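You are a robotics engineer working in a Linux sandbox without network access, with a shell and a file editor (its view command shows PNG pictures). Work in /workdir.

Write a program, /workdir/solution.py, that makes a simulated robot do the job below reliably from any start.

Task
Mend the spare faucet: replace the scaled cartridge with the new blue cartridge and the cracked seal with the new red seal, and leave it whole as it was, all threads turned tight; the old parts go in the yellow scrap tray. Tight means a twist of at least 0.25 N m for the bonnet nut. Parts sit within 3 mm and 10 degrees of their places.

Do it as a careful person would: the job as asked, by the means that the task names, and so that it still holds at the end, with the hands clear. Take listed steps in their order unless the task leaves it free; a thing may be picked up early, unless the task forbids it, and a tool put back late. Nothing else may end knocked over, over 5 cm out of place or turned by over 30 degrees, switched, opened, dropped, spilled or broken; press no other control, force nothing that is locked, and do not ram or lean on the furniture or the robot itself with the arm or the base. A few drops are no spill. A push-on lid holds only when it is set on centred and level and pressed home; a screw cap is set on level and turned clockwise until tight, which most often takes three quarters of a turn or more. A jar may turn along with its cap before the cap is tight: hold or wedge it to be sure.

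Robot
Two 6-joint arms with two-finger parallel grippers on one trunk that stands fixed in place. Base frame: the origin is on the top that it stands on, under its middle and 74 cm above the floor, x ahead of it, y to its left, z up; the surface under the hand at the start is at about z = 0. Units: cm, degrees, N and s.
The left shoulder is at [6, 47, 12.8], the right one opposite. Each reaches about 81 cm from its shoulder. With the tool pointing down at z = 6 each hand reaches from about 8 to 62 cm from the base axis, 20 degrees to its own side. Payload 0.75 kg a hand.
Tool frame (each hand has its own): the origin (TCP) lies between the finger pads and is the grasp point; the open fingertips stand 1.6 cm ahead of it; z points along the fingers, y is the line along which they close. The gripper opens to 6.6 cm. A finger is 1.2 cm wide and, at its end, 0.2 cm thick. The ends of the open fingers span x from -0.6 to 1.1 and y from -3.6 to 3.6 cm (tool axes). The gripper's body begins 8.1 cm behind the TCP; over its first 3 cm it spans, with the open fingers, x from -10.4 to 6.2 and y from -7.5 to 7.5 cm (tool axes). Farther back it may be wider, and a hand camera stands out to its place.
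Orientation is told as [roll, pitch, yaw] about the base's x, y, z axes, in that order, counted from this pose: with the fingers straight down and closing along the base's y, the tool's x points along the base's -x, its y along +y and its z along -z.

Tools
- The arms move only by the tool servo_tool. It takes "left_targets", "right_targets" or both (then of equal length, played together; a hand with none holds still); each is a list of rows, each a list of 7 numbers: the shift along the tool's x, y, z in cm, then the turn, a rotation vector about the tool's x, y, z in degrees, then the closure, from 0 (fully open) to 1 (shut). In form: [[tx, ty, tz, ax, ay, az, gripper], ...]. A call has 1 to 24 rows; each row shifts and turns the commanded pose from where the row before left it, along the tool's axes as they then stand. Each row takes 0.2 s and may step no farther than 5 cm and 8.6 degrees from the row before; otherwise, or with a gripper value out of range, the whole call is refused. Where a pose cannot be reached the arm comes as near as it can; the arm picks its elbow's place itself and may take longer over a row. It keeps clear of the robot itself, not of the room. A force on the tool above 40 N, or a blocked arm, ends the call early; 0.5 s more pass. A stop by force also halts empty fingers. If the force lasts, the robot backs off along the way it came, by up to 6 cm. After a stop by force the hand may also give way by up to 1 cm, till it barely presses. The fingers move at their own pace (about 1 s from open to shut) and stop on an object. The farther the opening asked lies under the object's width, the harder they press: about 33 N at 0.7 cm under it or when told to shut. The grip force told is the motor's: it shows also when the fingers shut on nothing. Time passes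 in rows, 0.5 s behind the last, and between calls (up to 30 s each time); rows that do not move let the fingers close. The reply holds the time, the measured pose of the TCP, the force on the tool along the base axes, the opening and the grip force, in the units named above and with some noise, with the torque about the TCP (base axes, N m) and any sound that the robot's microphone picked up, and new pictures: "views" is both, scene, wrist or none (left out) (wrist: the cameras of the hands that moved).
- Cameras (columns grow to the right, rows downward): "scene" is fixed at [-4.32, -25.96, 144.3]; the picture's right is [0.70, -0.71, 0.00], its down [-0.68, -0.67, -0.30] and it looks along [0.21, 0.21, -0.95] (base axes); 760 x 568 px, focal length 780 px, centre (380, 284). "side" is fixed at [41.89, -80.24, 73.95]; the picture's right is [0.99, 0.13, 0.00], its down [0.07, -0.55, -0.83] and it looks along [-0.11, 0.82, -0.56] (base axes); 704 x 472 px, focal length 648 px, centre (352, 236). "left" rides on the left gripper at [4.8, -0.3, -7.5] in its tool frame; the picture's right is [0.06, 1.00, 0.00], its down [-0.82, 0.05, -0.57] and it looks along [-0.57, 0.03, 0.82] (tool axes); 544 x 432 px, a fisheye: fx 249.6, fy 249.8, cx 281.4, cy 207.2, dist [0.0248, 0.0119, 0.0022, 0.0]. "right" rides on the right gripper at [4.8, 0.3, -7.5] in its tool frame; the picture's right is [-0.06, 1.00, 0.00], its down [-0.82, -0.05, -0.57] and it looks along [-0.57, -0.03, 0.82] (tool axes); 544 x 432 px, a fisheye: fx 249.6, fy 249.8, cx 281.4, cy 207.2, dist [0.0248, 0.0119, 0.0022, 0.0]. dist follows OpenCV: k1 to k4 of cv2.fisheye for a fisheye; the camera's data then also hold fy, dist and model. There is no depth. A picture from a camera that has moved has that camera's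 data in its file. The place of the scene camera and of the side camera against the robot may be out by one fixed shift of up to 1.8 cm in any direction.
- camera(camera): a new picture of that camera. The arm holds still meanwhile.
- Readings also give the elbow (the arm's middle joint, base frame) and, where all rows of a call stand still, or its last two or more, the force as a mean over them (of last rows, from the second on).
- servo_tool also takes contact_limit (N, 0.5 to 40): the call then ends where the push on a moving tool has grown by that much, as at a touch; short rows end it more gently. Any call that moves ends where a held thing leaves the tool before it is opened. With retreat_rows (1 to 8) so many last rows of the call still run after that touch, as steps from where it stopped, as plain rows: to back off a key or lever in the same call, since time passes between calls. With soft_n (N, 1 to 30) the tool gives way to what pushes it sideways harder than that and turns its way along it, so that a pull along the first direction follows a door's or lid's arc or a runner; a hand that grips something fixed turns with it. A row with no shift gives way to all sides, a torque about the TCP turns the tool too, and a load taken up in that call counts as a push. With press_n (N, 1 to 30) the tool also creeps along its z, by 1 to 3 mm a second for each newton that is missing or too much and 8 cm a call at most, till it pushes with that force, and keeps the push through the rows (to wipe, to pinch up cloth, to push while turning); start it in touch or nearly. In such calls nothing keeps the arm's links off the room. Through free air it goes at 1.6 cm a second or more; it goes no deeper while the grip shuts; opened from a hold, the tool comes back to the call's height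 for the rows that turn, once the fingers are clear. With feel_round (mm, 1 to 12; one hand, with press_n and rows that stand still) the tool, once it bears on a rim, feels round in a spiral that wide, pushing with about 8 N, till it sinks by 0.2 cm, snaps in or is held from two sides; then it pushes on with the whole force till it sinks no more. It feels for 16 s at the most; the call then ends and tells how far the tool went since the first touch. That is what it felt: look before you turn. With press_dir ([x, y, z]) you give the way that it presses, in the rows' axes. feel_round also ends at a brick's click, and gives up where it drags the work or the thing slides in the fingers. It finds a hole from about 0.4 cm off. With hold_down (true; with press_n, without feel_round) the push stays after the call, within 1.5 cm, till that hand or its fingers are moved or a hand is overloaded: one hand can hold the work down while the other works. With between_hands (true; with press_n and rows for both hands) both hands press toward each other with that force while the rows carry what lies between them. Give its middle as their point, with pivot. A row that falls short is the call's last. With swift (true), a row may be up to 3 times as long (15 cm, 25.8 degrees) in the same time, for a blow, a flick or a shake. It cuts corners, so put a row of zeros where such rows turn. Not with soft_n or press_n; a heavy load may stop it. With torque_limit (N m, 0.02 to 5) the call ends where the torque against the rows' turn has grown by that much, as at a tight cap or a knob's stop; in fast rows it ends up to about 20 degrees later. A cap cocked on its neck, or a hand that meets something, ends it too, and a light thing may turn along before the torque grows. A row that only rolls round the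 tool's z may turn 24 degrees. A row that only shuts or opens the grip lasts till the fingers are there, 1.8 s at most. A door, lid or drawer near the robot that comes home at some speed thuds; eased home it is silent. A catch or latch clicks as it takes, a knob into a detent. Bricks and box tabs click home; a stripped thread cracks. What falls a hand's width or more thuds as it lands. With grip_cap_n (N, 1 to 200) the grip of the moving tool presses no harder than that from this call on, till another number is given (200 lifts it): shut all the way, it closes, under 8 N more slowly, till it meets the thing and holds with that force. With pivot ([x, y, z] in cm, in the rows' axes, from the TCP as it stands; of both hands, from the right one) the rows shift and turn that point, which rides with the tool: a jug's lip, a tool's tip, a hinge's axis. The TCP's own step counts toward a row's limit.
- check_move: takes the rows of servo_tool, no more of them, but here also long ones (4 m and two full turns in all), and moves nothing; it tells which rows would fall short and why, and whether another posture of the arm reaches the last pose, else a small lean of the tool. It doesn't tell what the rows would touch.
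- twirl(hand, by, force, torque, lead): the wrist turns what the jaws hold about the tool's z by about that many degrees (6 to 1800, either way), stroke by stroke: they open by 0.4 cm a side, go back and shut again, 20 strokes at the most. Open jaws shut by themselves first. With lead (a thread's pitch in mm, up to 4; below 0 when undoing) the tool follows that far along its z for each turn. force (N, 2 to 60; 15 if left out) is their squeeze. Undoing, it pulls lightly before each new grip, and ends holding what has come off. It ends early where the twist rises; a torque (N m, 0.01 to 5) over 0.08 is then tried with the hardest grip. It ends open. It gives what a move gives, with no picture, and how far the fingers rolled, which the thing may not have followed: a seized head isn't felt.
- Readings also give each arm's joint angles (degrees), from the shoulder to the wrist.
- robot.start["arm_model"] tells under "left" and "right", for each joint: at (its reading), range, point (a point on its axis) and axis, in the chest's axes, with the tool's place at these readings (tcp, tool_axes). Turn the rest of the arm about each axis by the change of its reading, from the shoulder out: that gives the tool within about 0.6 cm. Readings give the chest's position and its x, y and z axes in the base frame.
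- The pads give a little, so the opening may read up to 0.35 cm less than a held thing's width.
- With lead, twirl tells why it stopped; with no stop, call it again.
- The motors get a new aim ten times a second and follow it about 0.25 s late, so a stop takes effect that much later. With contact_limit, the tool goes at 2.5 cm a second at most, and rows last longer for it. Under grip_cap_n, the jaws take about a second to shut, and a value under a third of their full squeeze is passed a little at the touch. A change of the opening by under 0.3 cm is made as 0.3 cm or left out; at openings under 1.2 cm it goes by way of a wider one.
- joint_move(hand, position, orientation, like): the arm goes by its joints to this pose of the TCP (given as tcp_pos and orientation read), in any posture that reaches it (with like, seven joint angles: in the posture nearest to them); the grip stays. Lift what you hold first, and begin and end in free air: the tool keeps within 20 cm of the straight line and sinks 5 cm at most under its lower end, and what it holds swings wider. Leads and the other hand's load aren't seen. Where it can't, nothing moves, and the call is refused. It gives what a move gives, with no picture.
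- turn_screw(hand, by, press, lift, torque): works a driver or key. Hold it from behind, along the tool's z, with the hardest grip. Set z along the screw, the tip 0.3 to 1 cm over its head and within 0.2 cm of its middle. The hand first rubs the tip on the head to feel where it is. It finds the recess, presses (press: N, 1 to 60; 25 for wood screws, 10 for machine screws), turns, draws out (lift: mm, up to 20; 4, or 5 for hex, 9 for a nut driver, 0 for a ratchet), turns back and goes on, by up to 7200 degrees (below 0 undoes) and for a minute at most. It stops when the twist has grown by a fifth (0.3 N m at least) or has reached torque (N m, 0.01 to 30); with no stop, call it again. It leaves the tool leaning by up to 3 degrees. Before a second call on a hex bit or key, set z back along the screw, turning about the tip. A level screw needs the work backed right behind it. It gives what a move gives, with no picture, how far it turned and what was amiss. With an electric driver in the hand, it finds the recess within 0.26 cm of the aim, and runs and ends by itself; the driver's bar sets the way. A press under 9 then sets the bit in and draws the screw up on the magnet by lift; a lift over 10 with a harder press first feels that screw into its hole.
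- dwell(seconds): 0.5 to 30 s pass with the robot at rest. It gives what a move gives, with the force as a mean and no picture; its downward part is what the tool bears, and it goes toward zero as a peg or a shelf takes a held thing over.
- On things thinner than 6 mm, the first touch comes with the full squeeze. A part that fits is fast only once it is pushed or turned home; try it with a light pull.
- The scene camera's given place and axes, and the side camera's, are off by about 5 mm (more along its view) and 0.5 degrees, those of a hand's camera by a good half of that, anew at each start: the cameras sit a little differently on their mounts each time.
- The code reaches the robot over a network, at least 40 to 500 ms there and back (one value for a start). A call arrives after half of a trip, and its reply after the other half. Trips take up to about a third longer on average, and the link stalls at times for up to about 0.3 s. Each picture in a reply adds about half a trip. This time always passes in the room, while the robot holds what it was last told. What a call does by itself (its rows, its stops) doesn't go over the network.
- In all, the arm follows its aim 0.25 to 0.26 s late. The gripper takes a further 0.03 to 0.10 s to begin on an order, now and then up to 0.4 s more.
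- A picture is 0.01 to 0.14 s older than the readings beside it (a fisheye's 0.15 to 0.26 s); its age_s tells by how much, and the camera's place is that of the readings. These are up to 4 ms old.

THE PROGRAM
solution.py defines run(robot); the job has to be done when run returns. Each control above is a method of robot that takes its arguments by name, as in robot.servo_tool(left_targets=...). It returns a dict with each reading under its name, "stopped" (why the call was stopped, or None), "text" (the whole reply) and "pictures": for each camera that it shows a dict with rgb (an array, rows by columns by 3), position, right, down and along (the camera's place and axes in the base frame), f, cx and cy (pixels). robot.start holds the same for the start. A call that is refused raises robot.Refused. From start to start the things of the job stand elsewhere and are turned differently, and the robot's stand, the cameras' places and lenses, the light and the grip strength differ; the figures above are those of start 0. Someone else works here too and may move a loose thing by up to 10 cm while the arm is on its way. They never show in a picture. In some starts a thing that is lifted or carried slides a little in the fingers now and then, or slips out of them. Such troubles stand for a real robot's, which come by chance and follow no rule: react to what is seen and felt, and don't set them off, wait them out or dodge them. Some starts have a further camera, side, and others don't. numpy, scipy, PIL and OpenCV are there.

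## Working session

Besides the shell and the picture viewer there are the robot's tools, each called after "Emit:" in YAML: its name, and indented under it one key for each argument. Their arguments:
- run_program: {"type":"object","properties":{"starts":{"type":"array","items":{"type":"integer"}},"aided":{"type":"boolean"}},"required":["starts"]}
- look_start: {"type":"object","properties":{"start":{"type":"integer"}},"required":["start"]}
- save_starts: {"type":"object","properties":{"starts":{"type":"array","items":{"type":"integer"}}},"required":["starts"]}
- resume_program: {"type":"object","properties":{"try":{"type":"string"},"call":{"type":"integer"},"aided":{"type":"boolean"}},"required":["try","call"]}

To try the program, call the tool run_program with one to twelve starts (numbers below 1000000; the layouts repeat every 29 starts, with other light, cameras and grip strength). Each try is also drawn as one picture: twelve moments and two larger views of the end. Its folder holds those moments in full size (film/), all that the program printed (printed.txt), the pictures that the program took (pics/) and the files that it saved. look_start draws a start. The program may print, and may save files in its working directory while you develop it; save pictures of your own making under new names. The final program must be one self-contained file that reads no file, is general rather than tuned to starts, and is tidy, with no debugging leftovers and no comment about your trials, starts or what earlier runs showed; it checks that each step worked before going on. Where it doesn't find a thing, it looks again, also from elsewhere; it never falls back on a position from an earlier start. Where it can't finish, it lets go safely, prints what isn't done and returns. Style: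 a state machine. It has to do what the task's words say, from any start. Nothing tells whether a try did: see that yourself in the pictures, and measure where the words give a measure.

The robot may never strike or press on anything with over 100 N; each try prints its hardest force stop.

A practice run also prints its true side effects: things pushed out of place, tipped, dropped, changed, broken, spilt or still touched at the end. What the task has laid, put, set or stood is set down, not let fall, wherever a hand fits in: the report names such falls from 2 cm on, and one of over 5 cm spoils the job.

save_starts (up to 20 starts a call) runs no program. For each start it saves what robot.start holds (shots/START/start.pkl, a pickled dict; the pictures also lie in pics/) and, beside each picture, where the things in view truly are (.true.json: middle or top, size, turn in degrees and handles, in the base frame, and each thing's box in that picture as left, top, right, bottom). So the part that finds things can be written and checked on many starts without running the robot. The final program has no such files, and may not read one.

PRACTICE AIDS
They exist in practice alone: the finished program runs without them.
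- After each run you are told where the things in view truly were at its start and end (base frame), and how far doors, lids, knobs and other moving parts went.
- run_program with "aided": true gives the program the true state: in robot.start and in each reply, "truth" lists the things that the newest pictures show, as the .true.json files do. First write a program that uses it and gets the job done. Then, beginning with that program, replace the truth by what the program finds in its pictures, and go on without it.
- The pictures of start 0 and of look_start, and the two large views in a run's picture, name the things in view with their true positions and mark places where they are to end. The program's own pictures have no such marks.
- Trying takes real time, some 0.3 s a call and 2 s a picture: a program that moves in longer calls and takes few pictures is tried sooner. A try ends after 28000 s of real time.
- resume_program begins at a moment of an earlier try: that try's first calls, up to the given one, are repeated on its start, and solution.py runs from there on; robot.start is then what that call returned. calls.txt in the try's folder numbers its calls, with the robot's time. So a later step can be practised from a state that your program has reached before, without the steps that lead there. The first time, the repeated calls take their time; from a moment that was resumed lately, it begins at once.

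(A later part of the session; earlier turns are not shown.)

```bash
cd /workdir && cat src/e_bench.py src/b_solids.py
```

```text
# ---------------------------------------------------------------- what is known about the things

PEGS = vec([-4, 24, 1.7], [-4, -24, 1.7])
TRAY_INSIDE = (-4.5, 4.5, -6.0, 6.0, 0.4)
PAD = vec(0.3, 0, 0.8)
PAD_EDGE = vec(0.94, 0, 0.77)
TIP = FINGER[1] * [1, 0, 1]


def blueness(red, green, blue):
    return (blue - np.maximum(red, 0.5 * (red + green))) / (blue + 30)


def redness(red, green, blue):
    return (red - green - np.abs(green - blue)) / (red + 30)


def inside(box, X, margin=0.0):
    return (np.minimum(X[..., 0] - box[0], box[1] - X[..., 0]) > margin) & (np.minimum(X[..., 1] - box[2], box[3] - X[..., 1]) > margin)


class Part:
    """A thing of the job. `where` is "faucet", "hand", "loose" or None while it is not found, and `pose` counts
    from the faucet, the tool or the work frame accordingly. The point `pad` of the tool takes it `hold` above its
    foot, where it is `width` wide. It must be centred over the faucet from the height `entry` down, has gone in
    when its foot is under `sunk`, and is home at `seat`. While it is held, `up` is that direction of its own which
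    is to point up when it is set down, and `detour` tells that it has to be, to be taken anew by a grasp in `wanted`."""

    def __init__(self, name, solid, width=0.0, hold=0.0, seat=0.0, sunk=0.0, entry=0.0, symmetry=0, new=False):
        self.name, self.solid, self.width, self.hold = name, solid, width, hold
        self.seat, self.sunk, self.entry, self.symmetry, self.new = seat, sunk, entry, symmetry, new
        self.pad, self.squeeze = (vec(0.45, 0, 1.3), 10) if solid is SEAL else (PAD, 200)
        self.tint = {SEAL: redness, CARTRIDGE: blueness}.get(solid)
        self.points = solid.edges[np.unique(np.round(solid.edges[:, :3] / 0.8), axis=0, return_index=True)[1], :3]
        self.height = solid.edges[:, 2].max()
        self.middle = UP * min(self.height / 2, 2.0)
        self.opening = min(2 * level_length(solid.edges[:, :3][solid.edges[:, 2] < 1]).max() + 1.4, FULL_OPEN)
        self.where, self.pose = (None, None) if new or not seat else ("faucet", upright(z=seat))
        self.up, self.detour, self.wanted = UP, False, []

    def bulk(self, carrier=upright()):
        return Solid(bulk=self.solid.bulk).moved(carrier @ self.pose)

    def stance(self, up=UP):
        """How it rests over the origin with about this direction of its own pointing up. The lever tips onto its handle."""
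        if abs(up[2]) < 0.7:
            R = rot_y(-90) @ rot_z(-bearing(up))
        else:
            R = rot_y(180 if up[2] < 0 else -11 * (self.solid is LEVER))
        return Pose(vec(*-(R @ self.middle)[:2], -(self.solid.edges[:, :3] @ R[2]).min()), R)

    def stances(self):
        """Upright, on its side and upside down, as far as it can rest so."""
        count = {NUT: 3, DOME: 3, CARTRIDGE: 2}.get(self.solid, 1)
        return [self.stance(up) for up in (UP, vec(1, 0, 0), -UP)[:count]]

    def grasp(self, heading, lean):
        """A tool pose in the part's own frame."""
        R = attitude(heading, lean)
        return Pose(UP * self.hold - R @ self.pad, R)

    def grip(self):
        """How far above its foot the jaws take it and how wide it is there: a lying cartridge by its body."""
        return (2.3, 3.05) if self.solid is CARTRIDGE and self.where == "loose" and self.pose.tilt > 45 else (self.hold, self.width)

    def level_grasps(self, leans):
        """The grasps with level jaws and these leans that suit the loose part as it rests now."""
        if 45 < self.pose.tilt < 135:
            headings = bearing(self.pose.R[:, 2]) + vec(0, 180)
        else:
            headings = self.pose.yaw + np.arange(0, 360, min(self.symmetry, 180) or 15)
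        point = self.pose.place(UP * self.grip()[0])
        turns = [attitude(heading, lean) for lean in leans for heading in headings]
        return [self.pose.inverse() @ Pose(point - R @ self.pad, R) for R in turns]

    def righting_grasps(self):
        """The grasps from which a quarter turn about the jaws' line brings a fallen part nearer to upright."""
        return [grasp for grasp in self.level_grasps((52, -38)) if grasp.R[2, 2] < 0 or self.pose.tilt > 135]


class Bench:
    """Keeps the places of the faucet and the parts, and finds them in views."""

    def __init__(self):
        self.faucet, self.nudge, self.snags = upright(), np.zeros(3), []
        self.lever = Part("lever", LEVER, 2.8, 1.3, 14.6, 15.3, 15.95, symmetry=360)
        self.dome = Part("dome", DOME, 5.2, 2.5, 9.9, 10.6, 13.0)
        self.nut = Part("bonnet nut", NUT, 4.4, 1.45, 10.3, 11.15, 11.4)
        self.old_seal = Part("cracked seal", SEAL, 2.9, 0.2, 12.27)
        self.old_cartridge = Part("scaled cartridge", CARTRIDGE, 0.9, 6.6, 8.45, symmetry=90)
        self.cartridge = Part("new cartridge", CARTRIDGE, 0.9, 6.6, 8.45, 8.85, 11.3, symmetry=90, new=True)
        self.seal = Part("new seal", SEAL, 2.9, 0.2, 12.27, 12.7, 13.4, new=True)
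        self.tray = Part("tray", TRAY, symmetry=180)
        self.parts = [self.lever, self.dome, self.nut, self.old_seal, self.old_cartridge, self.cartridge, self.seal, self.tray]

    def at(self, where, but=None):
        return [part for part in self.parts if part.where == where and part is not but]

    def axis(self):
        """The faucet's pose as the last close view showed it."""
        return self.faucet.plus(self.nudge)

    def pose_of(self, part):
        return self.axis() @ part.pose if part.where == "faucet" else part.pose

    def column(self):
        return sum((part.solid.moved(part.pose) for part in self.at("faucet")), BODY)

    def top(self):
        return self.column().edges[:, 2].max()

    def loose_bulk(self, but=None):
        return sum((part.bulk() for part in self.at("loose", but) if part is not self.tray), Solid())

    def faucet_bulk(self, but=None):
        body = Solid(bulk=BODY.bulk + [lambda X: (np.abs(X - [-1.5, 0, 2.2]) < [8.4, 7.4, 1.4]).all(-1)])
        return sum((part.bulk(self.axis()) for part in self.at("faucet", but)), body.moved(self.axis()))

    def obstacles(self, but=None):
        """Points on everything that stands up from the board."""
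        pegs = [peg + 0.6 * UP for peg in PEGS if not (but and but.where == "loose" and level_length(peg - but.pose.p) < 1.2)]
        points = [self.faucet.place(np.vstack([BODY.edges[::29, :3], SLAB_RIM[0][::2]])), *pegs, *self.snags]
        return np.vstack(points + [self.pose_of(part).place(part.points) for part in self.at("faucet", but) + self.at("loose", but)])

    def in_tray(self, p, margin=0.0):
        return self.tray.pose is not None and inside(TRAY_INSIDE, self.tray.pose.local(p), margin)

    def ground(self, p, part=None):
        """The height of what a part would stand on here."""
        if part is not self.tray and inside(SLAB, self.faucet.local(p)):
            return SLAB[4]
        if part is not self.tray and self.in_tray(p):
            return self.tray.pose.p[2] + TRAY_INSIDE[4]
        if part and part.solid is SEAL and level_length(PEGS - p).min() < 1.2:
            return PEGS[0, 2]
        return BOARD[4] * inside(BOARD, p)

    def side_spots(self, sign):
        """Places on one side of the faucet: on the board, and on the table in front of it."""
        spots = grid(np.arange(-9, 13.1, 1.5), sign * np.arange(10, 27.1, 1.4), [BOARD[4]])
        spots = [p for p in spots if not self.in_tray(p, -1) and not inside(SLAB, self.faucet.local(p))]
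        return spots + list(grid([-16, -19], sign * np.arange(10, 29, 3), [0]))

    def tray_spots(self):
        return list(self.tray.pose.place(grid(np.arange(-2, 2.1, 1.0), np.arange(-3.5, 3.6, 1.0), [TRAY_INSIDE[4]])))

    # ---- sighting things that are about where they were

    def sight_faucet(self, view, cover=Solid()):
        """Tells whether the faucet shows where the landmarks put it; else it is looked for all round."""
        pose, share = fit_solid(view, self.column(), self.faucet, doubt_of([0.15, 0.15, 0.12], [0.1, 0.1, 0.4]), cover)
        shift, slab_seen = pose.p - self.faucet.p, view.marks[1:].sum() > 20
        dbg("  faucet %.2f" % share, self.faucet.p[:2], "%.1f" % self.faucet.yaw, "shift", shift, truth_faucet())  # DEV
        if share > 0.33:
            self.nudge = shift * (0.5 if slab_seen else 1.0)
        elif not slab_seen:
            faucet, quality = find_slab(view, self.faucet)
            dbg("  SLAB search", faucet.p, faucet.yaw, quality)  # DEV
            if quality > 0.25:
                self.faucet, self.nudge = faucet, np.zeros(3)
            return False
        return True

    def sight_loose(self, view, part, slack=0.5):
        cover = self.loose_bulk(part) + self.faucet_bulk()
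        turn = vec(0.3, 0.3, 4.0) if part.pose.tilt < 5 else vec(1.5, 1.5, 4.0)
        pose, share = fit_solid(view, part.solid, part.pose, doubt_of([slack, slack, 0.2], turn), cover)
        dbg("  loose", part.name, "%.2f" % share, pose.p, "%.0f/%.0f" % (pose.yaw, pose.tilt), "moved", pose.p - part.pose.p, truth_part(part))  # DEV
        if share > 0.33:
            part.pose = pose
        return share > 0.33

    def sight_held(self, view, arm):
        part, tool = arm.held, arm.pose()
        doubt = doubt_of([0.12, 0.05, 0.12], [0.8, 2.0, 1.0], part.pose.p - part.pad)
        cover = Solid(bulk=self.faucet_bulk().bulk).moved(tool.inverse())
        pose, share = fit_solid(view.posed(arm.mount), part.solid, part.pose, doubt, cover)
        if share < 0.5:
            slid = fit_solid(view.posed(arm.mount), part.solid, part.pose, doubt * [4, 1, 4, 1, 5, 2], cover)
            pose, share = slid if slid[1] > share + 0.08 else (pose, share)
        dbg("  held", part.name, "%.2f" % share, (tool @ pose).p, "tilt %.1f" % (tool @ pose).tilt, "slid", pose.p - part.pose.p, truth_part(part))  # DEV
        if share > 0.28:
            part.pose = pose

    def sight_lug(self, view, pose):
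        """Seen from the side, how much more clearly a cartridge's lug shows along the pose's x than against it."""
        cover = self.faucet_bulk() + Solid(bulk=CARTRIDGE.bulk).moved(pose)
        doubt = doubt_of([0.02] * 3, [0.1, 0.1, 1.5])
        along, against = (scan_solid(view, LUG, pose @ upright(yaw=yaw), doubt, cover, 200)[1] for yaw in (0, 180))
        dbg("  lug %.2f %.2f yaw %.0f" % (along, against, pose.yaw), truth_part(self.cartridge))  # DEV
        return along - against

    def gauge(self, view, part, low, high, cover=Solid(), slack=1.0):
        """The height of a part's foot on the faucet's axis, and how well it shows there."""
        axis, cover = self.axis(), cover + self.faucet_bulk(part)
        doubt = doubt_of([0.06 * slack, 0.06 * slack, 0.2], [slack, slack, 1.5 * slack])
        fits = [fit_solid(view, part.solid, axis @ upright(z=z), doubt, cover) for z in np.arange(low, high + 0.3, 0.6)]
        pose, share = max(fits, key=lambda fit: fit[1])
        dbg("  gauge", part.name, "%.2f" % share, axis.local(pose.p), "tilt %.1f" % pose.tilt, truth_part(part))  # DEV
        return axis.local(pose.p)[2], share

    # ---- searching

    def tinted_spots(self, views, part):
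        """Where small patches of the part's colour show in the views, the clearest first."""
        xs, ys, window = np.arange(-32, 22, 0.4), np.arange(-72, 34, 0.4), np.ones((13, 13), np.uint8)
        cells, total = grid(xs, ys, [2.3]).reshape(len(xs), len(ys), 3), 0
        for view in views:
            tint = np.maximum(part.tint(*cv2.split(view.soft)) - 0.03, 0) * view.clear
            strength = sample(tint, view.project(cells))
            total = total + cv2.GaussianBlur(strength, (0, 0), 3.0) - 3 * cv2.GaussianBlur(strength, (0, 0), 12.0)
        peaks = (total == cv2.dilate(total, window)) & (total > 0.008) & inside((-32, BOARD[1] + 1, -48, 14), cells)
        dbg("  spots", part.name, np.sort(total[peaks])[::-1][:4], cells[peaks][np.argsort(-total[peaks])[:1]], truth_part(part))  # DEV
        return list(cells[peaks][np.argsort(-total[peaks])[:3]])

    def grounded(self, view, part, pose):
        """The pose, slid along the line of sight till the part rests on what is under it."""
        middle = pose.place(part.middle)
        rise = self.ground(middle, part) - pose.place(part.solid.edges[:, :3])[:, 2].min()
        return pose.plus((view.pose.p - middle) * rise / (view.pose.p - middle)[2])

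    def right_colour(self, view, part, pose):
        """Tells a new part from its old twin."""
        if part.tint is None:
            return True
        level = np.percentile(part.tint(*sample(view.soft, view.project(pose.place(part.points * [0.84, 0.84, 1]))).T), 75)
        return level > 0.03 if part.new else level < 0.15

    def search(self, view, part, centre, radius):
        """Tries the part all round a place, in each stance; returns the best pose and the share of its edges seen there."""
        cover, fits = self.loose_bulk(part) + self.faucet_bulk(), [(upright(*centre), 0.0)]
        spots = np.vstack([centre + grid(*[np.arange(-12, 12.1, 2.0)] * 2, [0]), PEGS])
        spots = [vec(p[0], p[1], self.ground(p, part)) for p in spots if level_length(p - centre) <= radius]
        for stance in part.stances():
            lying = 45 < stance.tilt < 135
            if lying and max(share for _, share in fits) > 0.55:
                continue
            poses = [upright(*p, yaw) @ stance for p in spots for yaw in range(0, 360 if lying else part.symmetry or 1, 15)]
            poses = [pose for pose in poses if not any(test(pose.place(part.points)).any() for test in cover.bulk)]
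            scans = [scan_solid(view, part.solid, pose, doubt_of([0.9, 0.9, 0.2], [0.3, 0.3, 6.0]), cover, 400) for pose in poses]
            best = [pose for pose, _ in sorted(scans, key=lambda scan: -scan[1]) if self.right_colour(view, part, pose)][:6]
            doubt = doubt_of([0.3, 0.3, 0.2], [0.3, 0.3, 5.0])
            fits += [fit_solid(view, part.solid, self.grounded(view, part, pose), doubt, cover) for pose in best]
            dbg("  SEARCH", part.name, radius, round(stance.tilt), *["%.2f %s %.0f" % (s, p.p, p.yaw) for p, s in sorted(fits[-len(best):], key=lambda f: -f[1])[:2]], truth_part(part))  # DEV
        return max(fits, key=lambda fit: fit[1])

    def search_tray(self, view):
        """Looks for the tray by its colour and where it last was; tells whether it shows."""
        tray, (pose, quality) = self.tray, find_tray(view)
        guesses = [pose, pose @ upright(yaw=90)] * int(quality > 0.3) + ([tray.pose] if tray.pose else [])
        doubt, cover = doubt_of([0.8, 0.8, 0.1], [0.3, 0.3, 5.0]), self.loose_bulk() + self.faucet_bulk()
        fits = [fit_solid(view, TRAY, guess.at_height(self.ground(guess.p, tray)), doubt, cover) for guess in guesses]
        dbg("  TRAY %.2f" % quality, *["%.2f %s %.0f" % (s, p.p, p.yaw) for p, s in fits], truth_part(tray))  # DEV
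        pose, share = max(fits, key=lambda fit: fit[1], default=(None, 0.0))
        if share > 0.42:
            tray.where, tray.pose = "loose", pose
        return share > 0.42


# ---------------------------------------------------------------- solids and their edges

class Solid:
    """A rigid shape. Each row of `edges` is a point, its tangent, the normals of the two faces that meet
    there and 1 for a crease; `bulk` holds tests that tell which points lie inside."""

    def __init__(self, edges=np.zeros((0, 13)), bulk=()):
        self.edges, self.bulk = edges, list(bulk)

    def __add__(self, other):
        return Solid(np.vstack([self.edges, other.edges]), self.bulk + other.bulk)

    def moved(self, pose):
        edges = self.edges.copy()
        edges[:, :12] = (edges[:, :12].reshape(-1, 3) @ pose.R.T).reshape(-1, 12)
        edges[:, :3] += pose.p
        return Solid(edges, [lambda X, test=test: test(pose.local(X)) for test in self.bulk])

    def hides(self, points, eye):
        ray = (eye - points)[:, None]
        X = points[:, None] + np.hstack([unit(ray) * (0.12 * 1.33 ** np.arange(12))[:, None], ray * np.linspace(0.2, 0.8, 10)[:, None]])
        return np.any([np.zeros(len(X), bool)] + [test(X).any(1) for test in self.bulk], 0)

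    def outline(self, eye):
        """The rows of `edges` that show from `eye`."""
        ray = eye - self.edges[:, :3]
        one, other = (ray * self.edges[:, 6:9]).sum(1) > 0, (ray * self.edges[:, 9:12]).sum(1) > 0
        rows = self.edges[(one != other) | (one & (self.edges[:, 12] > 0))]
        return rows[~self.hides(rows[:, :3], eye)]


def turned(*profile, spacing=0.2, bore=0.0):
    """A solid about z, open below to the radius `bore`. The profile runs up the outside and in over the top:
    (radius, height, crease)."""
    r, z, crease = np.array(profile, float).T
    faces = np.vstack([[0, -1], unit(np.c_[np.diff(z), -np.diff(r)])])
    angle = np.arange(48) * np.pi / 24

    def ring(radial, axial, by=0.0):
        return np.c_[radial * np.cos(angle + by), radial * np.sin(angle + by), np.full(48, axial)]

    rows = [np.c_[ring(bore, z[0]), ring(1, 0, np.pi / 2), ring(0, -1), ring(0, -1), np.ones(48)]] if bore else []
    for k in range(len(r) - 1):
        rim = np.c_[ring(r[k], z[k]), ring(1, 0, np.pi / 2), ring(*faces[k]), ring(*faces[k + 1]), np.full(48, crease[k])]
        rows.append(rim[::1 if r[k] > 1.15 else 2])
        count = round((z[k + 1] - z[k]) / spacing) if r[k + 1] > 0 else 0
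        for t in (np.arange(count) + 0.5) / max(count, 1):
            rows.append(np.c_[ring(r[k] + t * (r[k + 1] - r[k]), z[k] + t * (z[k + 1] - z[k])),
                              ring(-faces[k + 1, 1], faces[k + 1, 0]), ring(*faces[k + 1], -np.pi / 48),
                              ring(*faces[k + 1], np.pi / 48), np.zeros(48)])
    top = z.argmax() + 1
    return Solid(np.vstack(rows), [lambda X: level_length(X) < np.interp(X[..., 2], z[:top], r[:top], 0, 0) - 0.04])


def block(x0, x1, y0, y1, z0, z1, spacing=0.2):
    middle, half = vec(x0 + x1, y0 + y1, z0 + z1) / 2, vec(x1 - x0, y1 - y0, z1 - z0) / 2
    axes, rows = np.eye(3), []
    for k in range(3):
        count = max(round(2 * half[k] / spacing), 1)
        for t in (2 * np.arange(count) + 1) / count - 1:
            rows += [[*middle + half * (t * axes[k] + a + b), *axes[k], *a, *b, 1]
                     for a in (axes[k - 1], -axes[k - 1]) for b in (axes[k - 2], -axes[k - 2])]
    return Solid(np.array(rows), [lambda X: (np.abs(X - middle) < half - 0.04).all(-1)])


def doubt_of(shift, turn, arm=np.zeros(3)):
    """The square root of a pose's covariance: it may be off by these cm and degrees, and it turns
    about a point from which `arm` leads to its origin."""
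    root = np.diag(np.r_[shift, np.radians(turn)])
    root[:3, 3:] = np.cross(root[3:, 3:], arm).T
    return root


def seen_edges(view, solid, pose, cover):
    """The solid's edge points that show in the view, counted from its origin, and their tangents."""
    rows = solid.outline(pose.local(view.pose.p))
    points = pose.place(rows[:, :3])
    clear = (sample(view.clear, view.project(points)) > 0.5) & ~cover.hides(points, view.pose.p)
    return points[clear] - pose.p, rows[clear, 3:6] @ pose.R.T


DRAWS = np.vstack([np.zeros(6), np.random.RandomState(0).randn(3000, 6)])


def scan_solid(view, solid, pose, doubt, cover=Solid(), count=2000):
    """Tries poses within the doubt; returns the one whose edges best run along the picture's, and how well."""
    points, tangents = seen_edges(view, solid, pose, cover)
    if len(points) < 20:
        return pose, 0.0
    pick = np.linspace(0, len(points) - 1, min(len(points), 140)).astype(int)
    uv, slope = view.slope(pose.p + points[pick])
    along = unit(np.einsum("nij,nj->ni", slope, tangents[pick]))
    across = np.c_[along[:, 1] ** 2 - along[:, 0] ** 2, -2 * along[:, 0] * along[:, 1]]
    slope = np.concatenate([slope, np.cross(points[pick, None], slope)], -1).reshape(-1, 6) @ doubt
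    draws = 1.2 * DRAWS[:count]
    for narrow in (0.3, 0.1, 0.0):
        moved = uv + (draws @ slope.T).reshape(len(draws), -1, 2)
        score = np.einsum("knc,nc->k", sample(view.grain, moved), across) / (len(pick) + 10)
        best = np.argsort(0.004 * (draws ** 2).sum(1) - score)[:count // 100]
        draws = (draws[best, None] + narrow * DRAWS[:30]).reshape(-1, 6)
    return pose.changed(doubt @ draws[0]), float(score[best[0]])


def fit_solid(view, solid, pose, doubt, cover=Solid(), start=None):
    """The pose near the given one at which the solid's edges fit best, and the share of them that is seen there."""
    given, prior = pose, np.linalg.inv(doubt @ doubt.T)
    pose = start or scan_solid(view, solid, pose, doubt, cover)[0]
    for reach in (3.5, 2.5, 1.8, 1.5):
        points, tangents = seen_edges(view, solid, pose, cover)
        if len(points) < 20:
            return given, 0.0
        uv, normal, gain = view.edge_frame(points + pose.p, tangents, np.cross(tangents, view.pose.p - pose.p))
        steps = np.arange(-reach - 1.5, reach + 1.6, 0.5)
        colour = profiles(view.crisp, uv, normal, steps)
        rise = np.linalg.norm(colour[:, 2:] - colour[:, :-2], axis=-1)
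        left, here, right = rise[:, :-2], rise[:, 1:-1], rise[:, 2:]
        peaks = (here >= left) * (here > right) * here / (here + 3 * view.noise)
        best = np.arange(len(uv)), (peaks * np.exp(-0.5 * (steps[2:-2] / reach) ** 2)).argmax(1)
        found = steps[2:-2][best[1]] + 0.25 * np.clip((right - left)[best] / ((2 * here - left - right)[best] + 1e-6), -1, 1)
        trust = np.clip(2.5 * peaks[best] - 0.6, 0, 1)
        J, change, step = np.c_[gain, np.cross(points, gain)], pose.change_from(given), np.zeros(6)
        for _ in range(4):
            miss = found - J @ step
            weight = 0.3 * trust / (1 + (miss / (0.6 * reach)) ** 2) ** 2
            step = np.linalg.solve(J.T @ (J * weight[:, None]) + prior, J.T @ (weight * found) - prior @ change)
        pose = pose.changed(step)
    return pose, float((trust * (np.abs(miss) < 0.8)).sum() / (len(miss) + 10))


# Each shape stands on its origin. The cartridge's lug points along x, the spout and the lever's handle against it.
NUT = turned((2.27, 0, 1), (2.27, 2.7, 1), (1.14, 2.7, 1), (1.14, 0, 0), bore=1.93)
DOME = turned((2.64, 0, 1), (2.64, 3.42, 0), (1.81, 4.21, 0), (1.24, 4.21, 1), (1.24, 0, 0), bore=2.4)
SEAL = turned((1.51, 0, 1), (1.51, 0.4, 1), (1.03, 0.4, 1), (1.03, 0, 0))
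LEVER = turned((1.48, 0, 1), (1.48, 2.1, 0), (1.21, 2.4, 1), (0, 2.4, 0)) + block(-7.8, -0.9, -0.9, 0.9, 1.54, 2.17)
CARTRIDGE = (turned((1.51, 0, 1), (1.51, 3.79, 1), (0, 3.79, 0)) + turned((0.96, 3.79, 1), (0.96, 4.93, 1), (0, 4.93, 0))
             + block(-0.45, 0.45, -0.45, 0.45, 4.93, 7.5, spacing=0.11))
LUG = block(1.4, 1.81, -0.28, 0.28, 2.05, 3.04, spacing=0.1)
BODY = (turned((3.39, 3.7, 1), (3.39, 4.0, 1), (0, 4.0, 0)) + turned((2.64, 4.0, 1), (2.64, 9.89, 1), (0, 9.89, 0))
        + turned((1.86, 9.89, 1), (1.86, 11.27, 1), (1.56, 11.27, 1), (1.56, 0, 0))
        + turned((1.15, 2.0, 0), (1.15, 9.02, 1), (0, 9.02, 0)).moved(Pose(vec(0, 0, 6.56), rot_y(-79.2))))
TRAY = block(-4.9, 4.9, -6.37, 6.37, 0, 2.5)
```

```bash
cd /workdir && cat src/g_job.py src/c_board.py
```

```text
# ---------------------------------------------------------------- the job as a state machine

class Job:
    """Each state is a method that returns the next one's name, or raises Trouble and is entered again."""
    STEPS = {"survey": "find the faucet", "lever_off": "take the lever off", "dome_off": "take the dome off",
             "undo_nut": "undo the bonnet nut", "nut_off": "take the nut off", "scrap_seal": "scrap the cracked seal",
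             "scrap_cartridge": "scrap the scaled cartridge", "fit_cartridge": "fit the new cartridge",
             "fit_seal": "fit the new seal", "nut_on": "put the nut on", "tighten_nut": "tighten the nut",
             "dome_on": "put the dome on", "lever_on": "put the lever on", "check": "check the work"}
    STROKE = 165
    HANDY = (15, 0, -15, 30, -30)  # leans by which a part may be taken just to move it

    def __init__(self, robot):
        self.robot, self.bench, self.hands, self.visits = robot, Bench(), {}, Counter()

    def use(self, side=None):
        """The hand on that side, or else the one nearer to the faucet; the other one withdraws."""
        left, right = (level_length(self.bench.faucet.p - self.hands[s].shoulder()) for s in ("left", "right"))
        side = side or ("right" if right < left - 4 else "left")
        self.hands["right" if side == "left" else "left"].rest()
        return self.hands[side]

    def survey(self):
        bench, pictures = self.bench, self.robot.start["pictures"]
        if self.visits["survey"] > 1:
            pictures = {name: self.robot.camera(camera=name)["pictures"][name] for name in pictures}
        fixed = [View(pictures[name]) for name in ("scene", "side") if name in pictures]
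        frame, quality = find_board(fixed[0])
        if quality < 0.5 and len(fixed) > 1:
            frame, quality = find_board(fixed[1])
        dbg("board", frame.p, frame.yaw, quality)  # DEV
        self.hands = self.hands or {side: Hand(self.robot, side, frame, bench) for side in ("left", "right")}
        if quality < 0.4:
            for hand in self.hands.values():
                hand.frame = upright(30)
                hand.rest()
            raise Trouble("the board with the faucet is not to be found")
        views = [view.posed(frame.inverse() @ view.pose) for view in fixed]
        for side, hand in self.hands.items():
            hand.frame = frame
            views.append(hand.look(pictures[side]))
        bench.search_tray(views[-2]) or bench.search_tray(views[0])
        for part in (bench.cartridge, bench.seal):
            part.pose = next((upright(*p) for p in bench.tinted_spots(views, part)), None)
        hand = self.use()
        if hand.side == "left":
            hand.find_tray()
        else:
            hand.find(bench.cartridge)
        return "lever_off"

    # ---- taking it apart

    def park(self, hand, part, heading):
        """Takes a part off the faucet and stands it on the board."""
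        if part.where is None:
            hand.find(part)
        if part.where == "faucet":
            hand.take(part, part.grasp(heading, hand.lean()))
            hand.pull_off()
        if part.where == "hand":
            hand.put(self.bench.side_spots(hand.sign))

    def lever_off(self):
        self.park(self.use(), self.bench.lever, 0)
        return "dome_off"

    def dome_off(self):
        hand = self.use()
        self.park(hand, self.bench.dome, hand.facing())
        return "undo_nut"

    def undo_nut(self):
        hand = self.use()
        hand.enter_nut()
        try:
            for _ in range(6 if self.visits["nut_off"] == 0 else 2):
                hand.regrip_nut(-self.STROKE)
                hand.roll(self.STROKE)
        finally:
            hand.leave_nut()
        return "nut_off"

    def nut_off(self):
        hand, nut = self.use(), self.bench.nut
        if nut.where == "faucet":
            hand.take(nut, nut.grasp(hand.facing(), hand.lean()))
            before = hand.foot()
            hand.renew(hand.raise_by(0.9, step=0.25))
            if hand.carried().p[2] - hand.bench.axis().p[2] < before + 0.3:
                hand.sink(hand.fitting(before))
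                hand.release("faucet")
                return "undo_nut"
            hand.pull_off()
        self.park(hand, nut, hand.facing())
        return "scrap_seal"

    def scrap(self, hand, part):
        """Sees to it that a part which is off the faucet ends in the tray."""
        if part.where is None:
            hand.find(part)
        if part.where == "loose" and not self.bench.in_tray(part.pose.place(part.middle), 0.8):
            hand.take(part, hand.choose_grasp(part, part.level_grasps(self.HANDY)))
            hand.raise_by(3.0)
        if part.where == "hand":
            hand.find_tray()
            hand.put(self.bench.tray_spots())
        if part.where is None:
            hand.find(part)
        if part.where != "loose" or not self.bench.in_tray(part.pose.place(part.middle), 0.8):
            raise Trouble("the %s is not seen in the tray" % part.name)

    def scrap_seal(self):
        hand, part = self.use("left"), self.bench.old_seal
        if part.where is None:
            hand.find(part)
        if part.where == "faucet":
            hand.peel(part, self.bench.old_cartridge)
        self.scrap(hand, part)
        return "scrap_cartridge"

    def scrap_cartridge(self):
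        hand, part = self.use("left"), self.bench.old_cartridge
        if part.where is None:
            hand.find(part)
        if part.where == "faucet":
            hand.take(part, part.grasp(-90, hand.lean()))
            hand.pull_off()
        self.scrap(hand, part)
        return "fit_cartridge"

    # ---- building it up

    def fetch(self, hand, part, grasps):
        """Lifts a loose part by one of the grasps, which count on it standing. Till one of them can be made, it is
        set down anew: turned up by a quarter if it has fallen over, or else where the hand gets at it."""
        for _ in range(6):
            if part.where == "hand" and part.detour:
                hand.put(self.bench.side_spots(hand.sign))
                if part.solid is CARTRIDGE and not part.wanted:
                    part.where = None
            if part.where is None:
                hand.find(part)
            if part.where != "loose":
                return
            fallen = part.pose.tilt > 45
            if part.solid is CARTRIDGE and not fallen:
                hand.find_lug(part)
            wanted = part.righting_grasps() if fallen else grasps
            grasp = hand.choose_grasp(part, wanted)
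            if grasp is None:
                hand.take(part, hand.choose_grasp(part, part.level_grasps(self.HANDY)))
                part.detour, part.wanted = True, wanted[::len(wanted) // 6 + 1]
            else:
                hand.take(part, grasp)
                if fallen:
                    part.detour, part.up = True, unit(part.up * (part.up @ grasp.R[:, 2]) - grasp.R[:, 2])
            hand.raise_by(3.0)
        raise Trouble("the %s cannot be got into the hand as it is needed" % part.name)

    def refit(self, hand, part, grasps):
        """Brings a part onto the faucet and lets it go there."""
        self.fetch(hand, part, grasps)
        if part.where == "faucet" and part.pose.p[2] > part.sunk:
            hand.take(part, part.grasp(grasps[0].yaw if part.symmetry else hand.facing(), hand.lean()))
            hand.pull_off()
        if part.where == "hand":
            hand.fit()
            hand.press(6)
            hand.release("faucet")

    def any_heading(self, hand, part):
        return [part.grasp(heading, hand.lean()) for heading in range(0, 360, 15)]

    def fit_cartridge(self):
        hand, part = self.use("right"), self.bench.cartridge
        grasp = part.grasp(90, hand.lean())
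        if part.where == "hand" and not part.detour and self.visits["fit_cartridge"] % 2:
            part.detour, part.wanted = True, [grasp]
        self.refit(hand, part, [grasp])
        if hand.seated(part) is False:
            hand.tamp(part, 0, 15)
            if not hand.seated(part):
                raise Trouble("the new cartridge is not home")
        part.pose = upright(z=part.seat)
        return "fit_seal"

    def fit_seal(self):
        hand, part = self.use("right"), self.bench.seal
        self.refit(hand, part, self.any_heading(hand, part))
        if not hand.seated(part):
            hand.tamp(part, 2.3, 12)
            if not hand.seated(part):
                part.where, part.pose = None, self.bench.pose_of(part)
                raise Trouble("the new seal is not home")
        part.pose = upright(z=part.seat)
        return "nut_on"

    def nut_on(self):
        hand = self.use()
        self.refit(hand, self.bench.nut, self.any_heading(hand, self.bench.nut))
        return "tighten_nut"

    def tighten_nut(self):
        hand, nut = self.use(), self.bench.nut
        hand.enter_nut()
        try:
            for stroke in range(9):
                foot = hand.regrip_nut(self.STROKE)
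                if stroke % 3 == 2 and foot > nut.seat + 0.55:
                    hand.press(8)
                if hand.roll(-self.STROKE, pace=10, torque_limit=0.3):
                    continue
                note("stop", hand)  # DEV
                if foot > nut.seat + 0.35:
                    hand.roll(self.STROKE)
                    continue
                hand.regrip_nut(0)
                if not hand.roll(-16, pace=1.5, torque_limit=0.33):
                    note("tight", hand)  # DEV
                    nut.pose = upright(z=nut.seat)
                    return "dome_on"
                note("not tight", hand)  # DEV
        finally:
            hand.leave_nut()
        raise Trouble("the nut does not get tight")

    def snap_on(self, hand, part, grasps, opening):
        """Fits a part and presses it till it snaps."""
        if part.where != "faucet":
            hand.heard = ""
        self.refit(hand, part, grasps)
        for force in (28, 30, 30):
            if "snap" not in hand.heard:
                hand.tamp(part, opening, force)
        if hand.seated(part) is False or "snap" not in hand.heard:
            raise Trouble("the %s does not snap home" % part.name)
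        part.pose = upright(z=part.seat)

    def dome_on(self):
        hand = self.use()
        self.snap_on(hand, self.bench.dome, self.any_heading(hand, self.bench.dome), 2.9)
        return "lever_on"

    def lever_on(self):
        hand = self.use()
        self.snap_on(hand, self.bench.lever, [self.bench.lever.grasp(0, hand.lean())], 1.3)
        return "check"

    def check(self):
        hand, bench = self.use("left"), self.bench
        for part in (bench.old_seal, bench.old_cartridge):
            if part.where == "loose":
                view = hand.overlook(part.pose.p, 14)
                if not bench.sight_loose(view, part):
                    part.where = None
                if not bench.sight_loose(view, bench.tray):
                    hand.find_tray()
            self.scrap(hand, part)
        hand.rest()
        return "done"

    # ---- after trouble

    def recover(self):
        for hand in self.hands.values():
            if hand.held is None and hand.closure > 0.99:
                hand.grip(min(max(hand.width, hand.held_width) + 1.4, FULL_OPEN))

    def give_up(self, state):
        """Sets down what the hands hold, on a free spot or else right below, and withdraws them."""
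        for hand in self.hands.values():
            for step in (lambda: hand.held and hand.put(self.bench.side_spots(hand.sign)),
                         lambda: hand.held and hand.sink(hand.pose().at_height(2), 2.5),
                         lambda: hand.held and hand.release("loose"), hand.rest):
                try:
                    step()
                except (Trouble, self.robot.Refused) as trouble:
                    print("while letting go:", trouble)
        names = list(self.STEPS)
        print("Not done:", "; ".join(self.STEPS[name] for name in names[names.index(state):]))


def run(robot):
    job, state = Job(robot), "survey"
    while state != "done":
        job.visits[state] += 1
        if job.visits[state] > 7:
            return job.give_up(state)
        try:
            entered(job, state)  # DEV
            job.recover()
            state = getattr(job, state)()
        except (Trouble, robot.Refused) as trouble:
            print("%s: %s" % (job.STEPS[state], trouble))
            dbg("TROUBLE", state, trouble)  # DEV
    print("The faucet is mended.")


# ---------------------------------------------------------------- the board and the faucet's slab as landmarks
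# The work frame is the board's, with its origin on the table under the faucet's place.
# Boxes are (x from, x to, y from, y to, top).

BOARD = (-11.45, 15.43, -29.0, 29.0, 0.87)
SLAB = (-9.98, 7.0, -7.48, 7.48, 3.67)
COLUMN = (-2.8, 2.8, -2.8, 2.8, 14.0)
SPOUT = (-9.0, 0.0, -1.3, 1.3, 9.4)


def box_rim(box, spacing):
    """Points along a box's top edges, with their outward normals."""
    x0, x1, y0, y1, top = box
    corners = np.array([[x0, y0, top], [x1, y0, top], [x1, y1, top], [x0, y1, top]])
    points, normals = [], []
    for a, b in zip(corners, np.roll(corners, -1, 0)):
        length = np.linalg.norm(b - a)
        t = np.linspace(0.6, length - 0.6, int(length / spacing))[:, None] / length
        points.append(a + t * (b - a))
        normals.append(np.tile(np.cross(b - a, UP) / length, (len(t), 1)))
    return np.vstack(points), np.vstack(normals)


BOARD_RIM, SLAB_RIM = box_rim(BOARD, 0.6), box_rim(SLAB, 0.35)


def behind_box(box, points, eye, foot=0.0, margin=0.4):
    ray = eye - points
    ray = np.where(np.abs(ray) < 1e-6, 1e-6, ray)
    a = (vec(box[0] - margin, box[2] - margin, foot) - points) / ray
    b = (vec(box[1] + margin, box[3] + margin, box[4] + margin / 2) - points) / ray
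    enter, leave = np.minimum(a, b).max(-1), np.maximum(a, b).min(-1)
    return (enter < leave) & (leave > 0)


def landmark_edges(eye, faucet, cover=Solid()):
    """Edges seen from `eye`: points, normals that leave the wood, and 0 for the board's outline,
    1 for the slab against the wood, 2 for the slab's top against its own side."""
    points, normals = BOARD_RIM[0].copy(), BOARD_RIM[1]
    points[((eye - points) * normals).sum(1) > 0, 2] = -0.04
    seen = ~behind_box(SLAB, faucet.local(points), faucet.local(eye))
    top, out = faucet.place(SLAB_RIM[0]), SLAB_RIM[1] @ faucet.R.T
    facing = ((eye - top) * out).sum(1) / (eye[2] - SLAB[4])
    ground = top + (top - eye) * (SLAB[4] - BOARD[4]) / (eye[2] - SLAB[4])
    clear = ((facing < -0.02) & (ground[:, 0] > BOARD[0] + 0.4) & (ground[:, 0] < BOARD[1] - 0.4)) | (facing > 0.15)
    top[facing > 0, 2] += 0.11
    kind = np.r_[np.zeros(seen.sum()), np.where(facing[clear] > 0, 2, 1)]
    points, normals = np.vstack([points[seen], top[clear]]), np.vstack([normals[seen], -out[clear]])
    sight = faucet.local(points), faucet.local(eye)
    free = ~behind_box(COLUMN, *sight, 0, 0.2) & ~behind_box(SPOUT, *sight, 6, 0.2) & ~cover.hides(points, eye)
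    return points[free], normals[free], kind[free]


def contrast(view, shade, inner, outer):
    """How much stronger a shade is at the inner pixels than at the outer ones: the mean along the last axis, 1 at most."""
    maps = np.dstack([shade, view.lit * view.clear])
    inner, outer = sample(maps, inner), sample(maps, outer)
    return (np.clip((inner[..., 0] - outer[..., 0]) / 0.15, -1, 1) * inner[..., 1] * outer[..., 1]).mean(-1)


def place_outline(view, shade, points, normals, placings):
    """The pose, near one of the placings (x, y, yaw), at which an outline best bounds a shade, and how well."""
    def pixels(X):
        flat = (X[:, 0] + 1j * X[:, 1]) * np.exp(1j * np.radians(placings[:, 2:])) + placings[:, :1] + 1j * placings[:, 1:2]
        return view.project(np.dstack([flat.real, flat.imag, np.broadcast_to(X[:, 2], flat.shape)]))

    for margin in (1.5, 0.9, 0.5):
        score = contrast(view, shade, pixels(points - margin * normals), pixels(points + margin * normals))
        best = placings[score > score.max() - 0.01]
        best = best[np.linalg.norm(best - best.mean(0), axis=1).argmin()]
        placings = best + margin * grid(*[np.linspace(-1.2, 1.2, 11)] * 3) * [1, 1, 60 / level_length(points).max()]
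    return upright(best[0], best[1], 0, best[2]), score.max()


def find_board(view):
    """The work frame as a fixed camera sees it."""
    points, normals = np.vstack([BOARD_RIM[0], SLAB_RIM[0]])[::6], np.vstack([BOARD_RIM[1], -SLAB_RIM[1]])[::6]
    return place_outline(view, view.warmth, points, normals, grid(np.arange(15, 55, 1.5), np.arange(-30, 30, 1.5), np.arange(-20, 21, 5)))


def find_slab(view, faucet):
    """The faucet's pose, looked for widely about the given one."""
    placings = vec(*faucet.p[:2], faucet.yaw) + grid(np.arange(-12, 12.1, 1.2), np.arange(-12, 12.1, 1.2), np.arange(-32, 33, 8))
    return place_outline(view, view.warmth, SLAB_RIM[0][::4], -SLAB_RIM[1][::4], placings)


def find_tray(view):
    _, green, blue = cv2.split(view.soft)
    placings = grid(np.arange(-14, 18, 1.2), np.arange(-6, 42, 1.2), np.arange(-90, 90, 15))
    return place_outline(view, 0.6 * (green - blue) / (green + blue + 20), *box_rim((-4.8, 4.8, -6.3, 6.3, 2.8), 1.0), placings)


def turned_to_landmarks(view, faucet):
    """The view's pose, turned by up to ten degrees about each axis so that the wood's outline fits."""
    points, normals, kind = landmark_edges(view.pose.p, faucet)
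    points, normals = points[kind < 2][::3], normals[kind < 2][::3]
    normal, (uv, slope) = view.edge_frame(points, np.cross(normals, UP), normals)[1], view.slope(points)
    slope = np.cross(slope, (points - view.pose.p)[:, None])
    turns = np.radians(grid(*[np.arange(-10.5, 10.6, 1.5)] * 3))
    moved = uv + (turns @ slope.reshape(-1, 3).T).reshape(len(turns), -1, 2)
    return view.pose.changed(np.r_[0, 0, 0, turns[contrast(view, view.warmth, moved - 6 * normal, moved + 6 * normal).argmax()]])


def trace_landmarks(view, uv, normal, kind, reach):
    """How far along its normal each edge is seen from its pixel, and whether it is seen at all."""
    steps = np.arange(-reach - 5, reach + 5.1)
    warmth, lit = profiles(view.warmth, uv, normal, steps), profiles(view.lit, uv, normal, steps) > 0.99
    shade = -0.4 * np.log(profiles(view.soft, uv, normal, steps)[..., 2] + 15)
    level = np.where(kind[:, None] == 2, shade, warmth)
    lit |= (kind[:, None] == 2) & lit[:, -1:]
    drop = (level[:, 3:-7] + level[:, 2:-8] - level[:, 7:-3] - level[:, 8:-2]) / 2
    drop *= lit[:, 1:-9] & lit[:, 5:-5] & lit[:, 9:-1]
    best = (np.minimum(drop, 0.25) + 0.2 * drop - 0.02 * np.abs(steps[5:-5]) / reach).argmax(1)
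    offset = steps[5:-5][best]
    fine = np.arange(-5, 5.1, 0.5)
    colour = profiles(view.rgb, uv + offset[:, None] * normal, normal, fine)
    ground = colour[:, -3:, 0].sum(1) / (colour[:, -3:, 2].sum(1) + 1)
    level = np.where(kind[:, None] == 0, colour[..., 0] - ground[:, None] * colour[..., 2], -colour[..., 2])
    offset = offset + peak_centre((level[:, :-2] - level[:, 2:]) * np.exp(-fine[1:-1] ** 2 / 32), fine[1:-1])
    return offset, (drop[np.arange(len(drop)), best] > 0.06) & (sample(view.clear, uv) > 0.5)


def fit_landmarks(view, spread, faucet, cover=Solid()):
    """Fits the camera's pose, whose covariance is `spread`, and the faucet's to the landmarks. Returns both poses,
    what the picture tells about the first (inverse covariance) and how many points of each kind fit."""
    given, stood = view.pose, faucet
    prior = np.diag(np.r_[np.zeros(6), 1 / vec(0.2, 0.2, np.radians(1.0)) ** 2])
    own = np.zeros((9, 9))
    own[:6, :6] = np.linalg.inv(spread)
    view = view.posed(turned_to_landmarks(view, faucet) if np.diag(spread)[3:].max() > np.radians(2.2) ** 2 else given)
    for reach in (12, 6, 3):
        points, normals, kind = landmark_edges(view.pose.p, faucet, cover)
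        uv, normal, gain = view.edge_frame(points, np.cross(normals, UP), normals)
        offset, seen = trace_landmarks(view, uv, normal, kind, reach)
        points, normal, gain, kind = points[seen], normal[seen], gain[seen], kind[seen]
        found, on_slab, loose = uv[seen] + offset[seen, None] * normal, kind[:, None] > 0, faucet.local(points)
        J = np.c_[-gain, np.cross(gain, points - view.pose.p), on_slab * np.c_[gain[:, :2], np.cross(points - faucet.p, gain)[:, 2]]]
        for scale in reach / vec(2, 3, 4):
            miss = ((found - view.project(np.where(on_slab, faucet.place(loose), points))) * normal).sum(1)
            weight = np.where(kind == 0, 0.3, 0.15) / (1 + (miss / max(scale, 1.0)) ** 2) ** 2
            told, moved = J.T @ (J * weight[:, None]) + prior, faucet.change_from(stood)[[0, 1, 5]]
            step = np.linalg.solve(told + own, J.T @ (weight * miss) - (prior + own) @ np.r_[view.pose.change_from(given), moved])
            view.pose, faucet = view.pose.changed(step[:6]), faucet.changed(vec(*step[6:8], 0, 0, 0, step[8]))
    told = told[:6, :6] - told[:6, 6:] @ np.linalg.solve(told[6:, 6:], told[6:, :6])
    return view.pose, faucet, told, np.bincount(kind[np.abs(miss) < 1.2].astype(int), minlength=3)
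```

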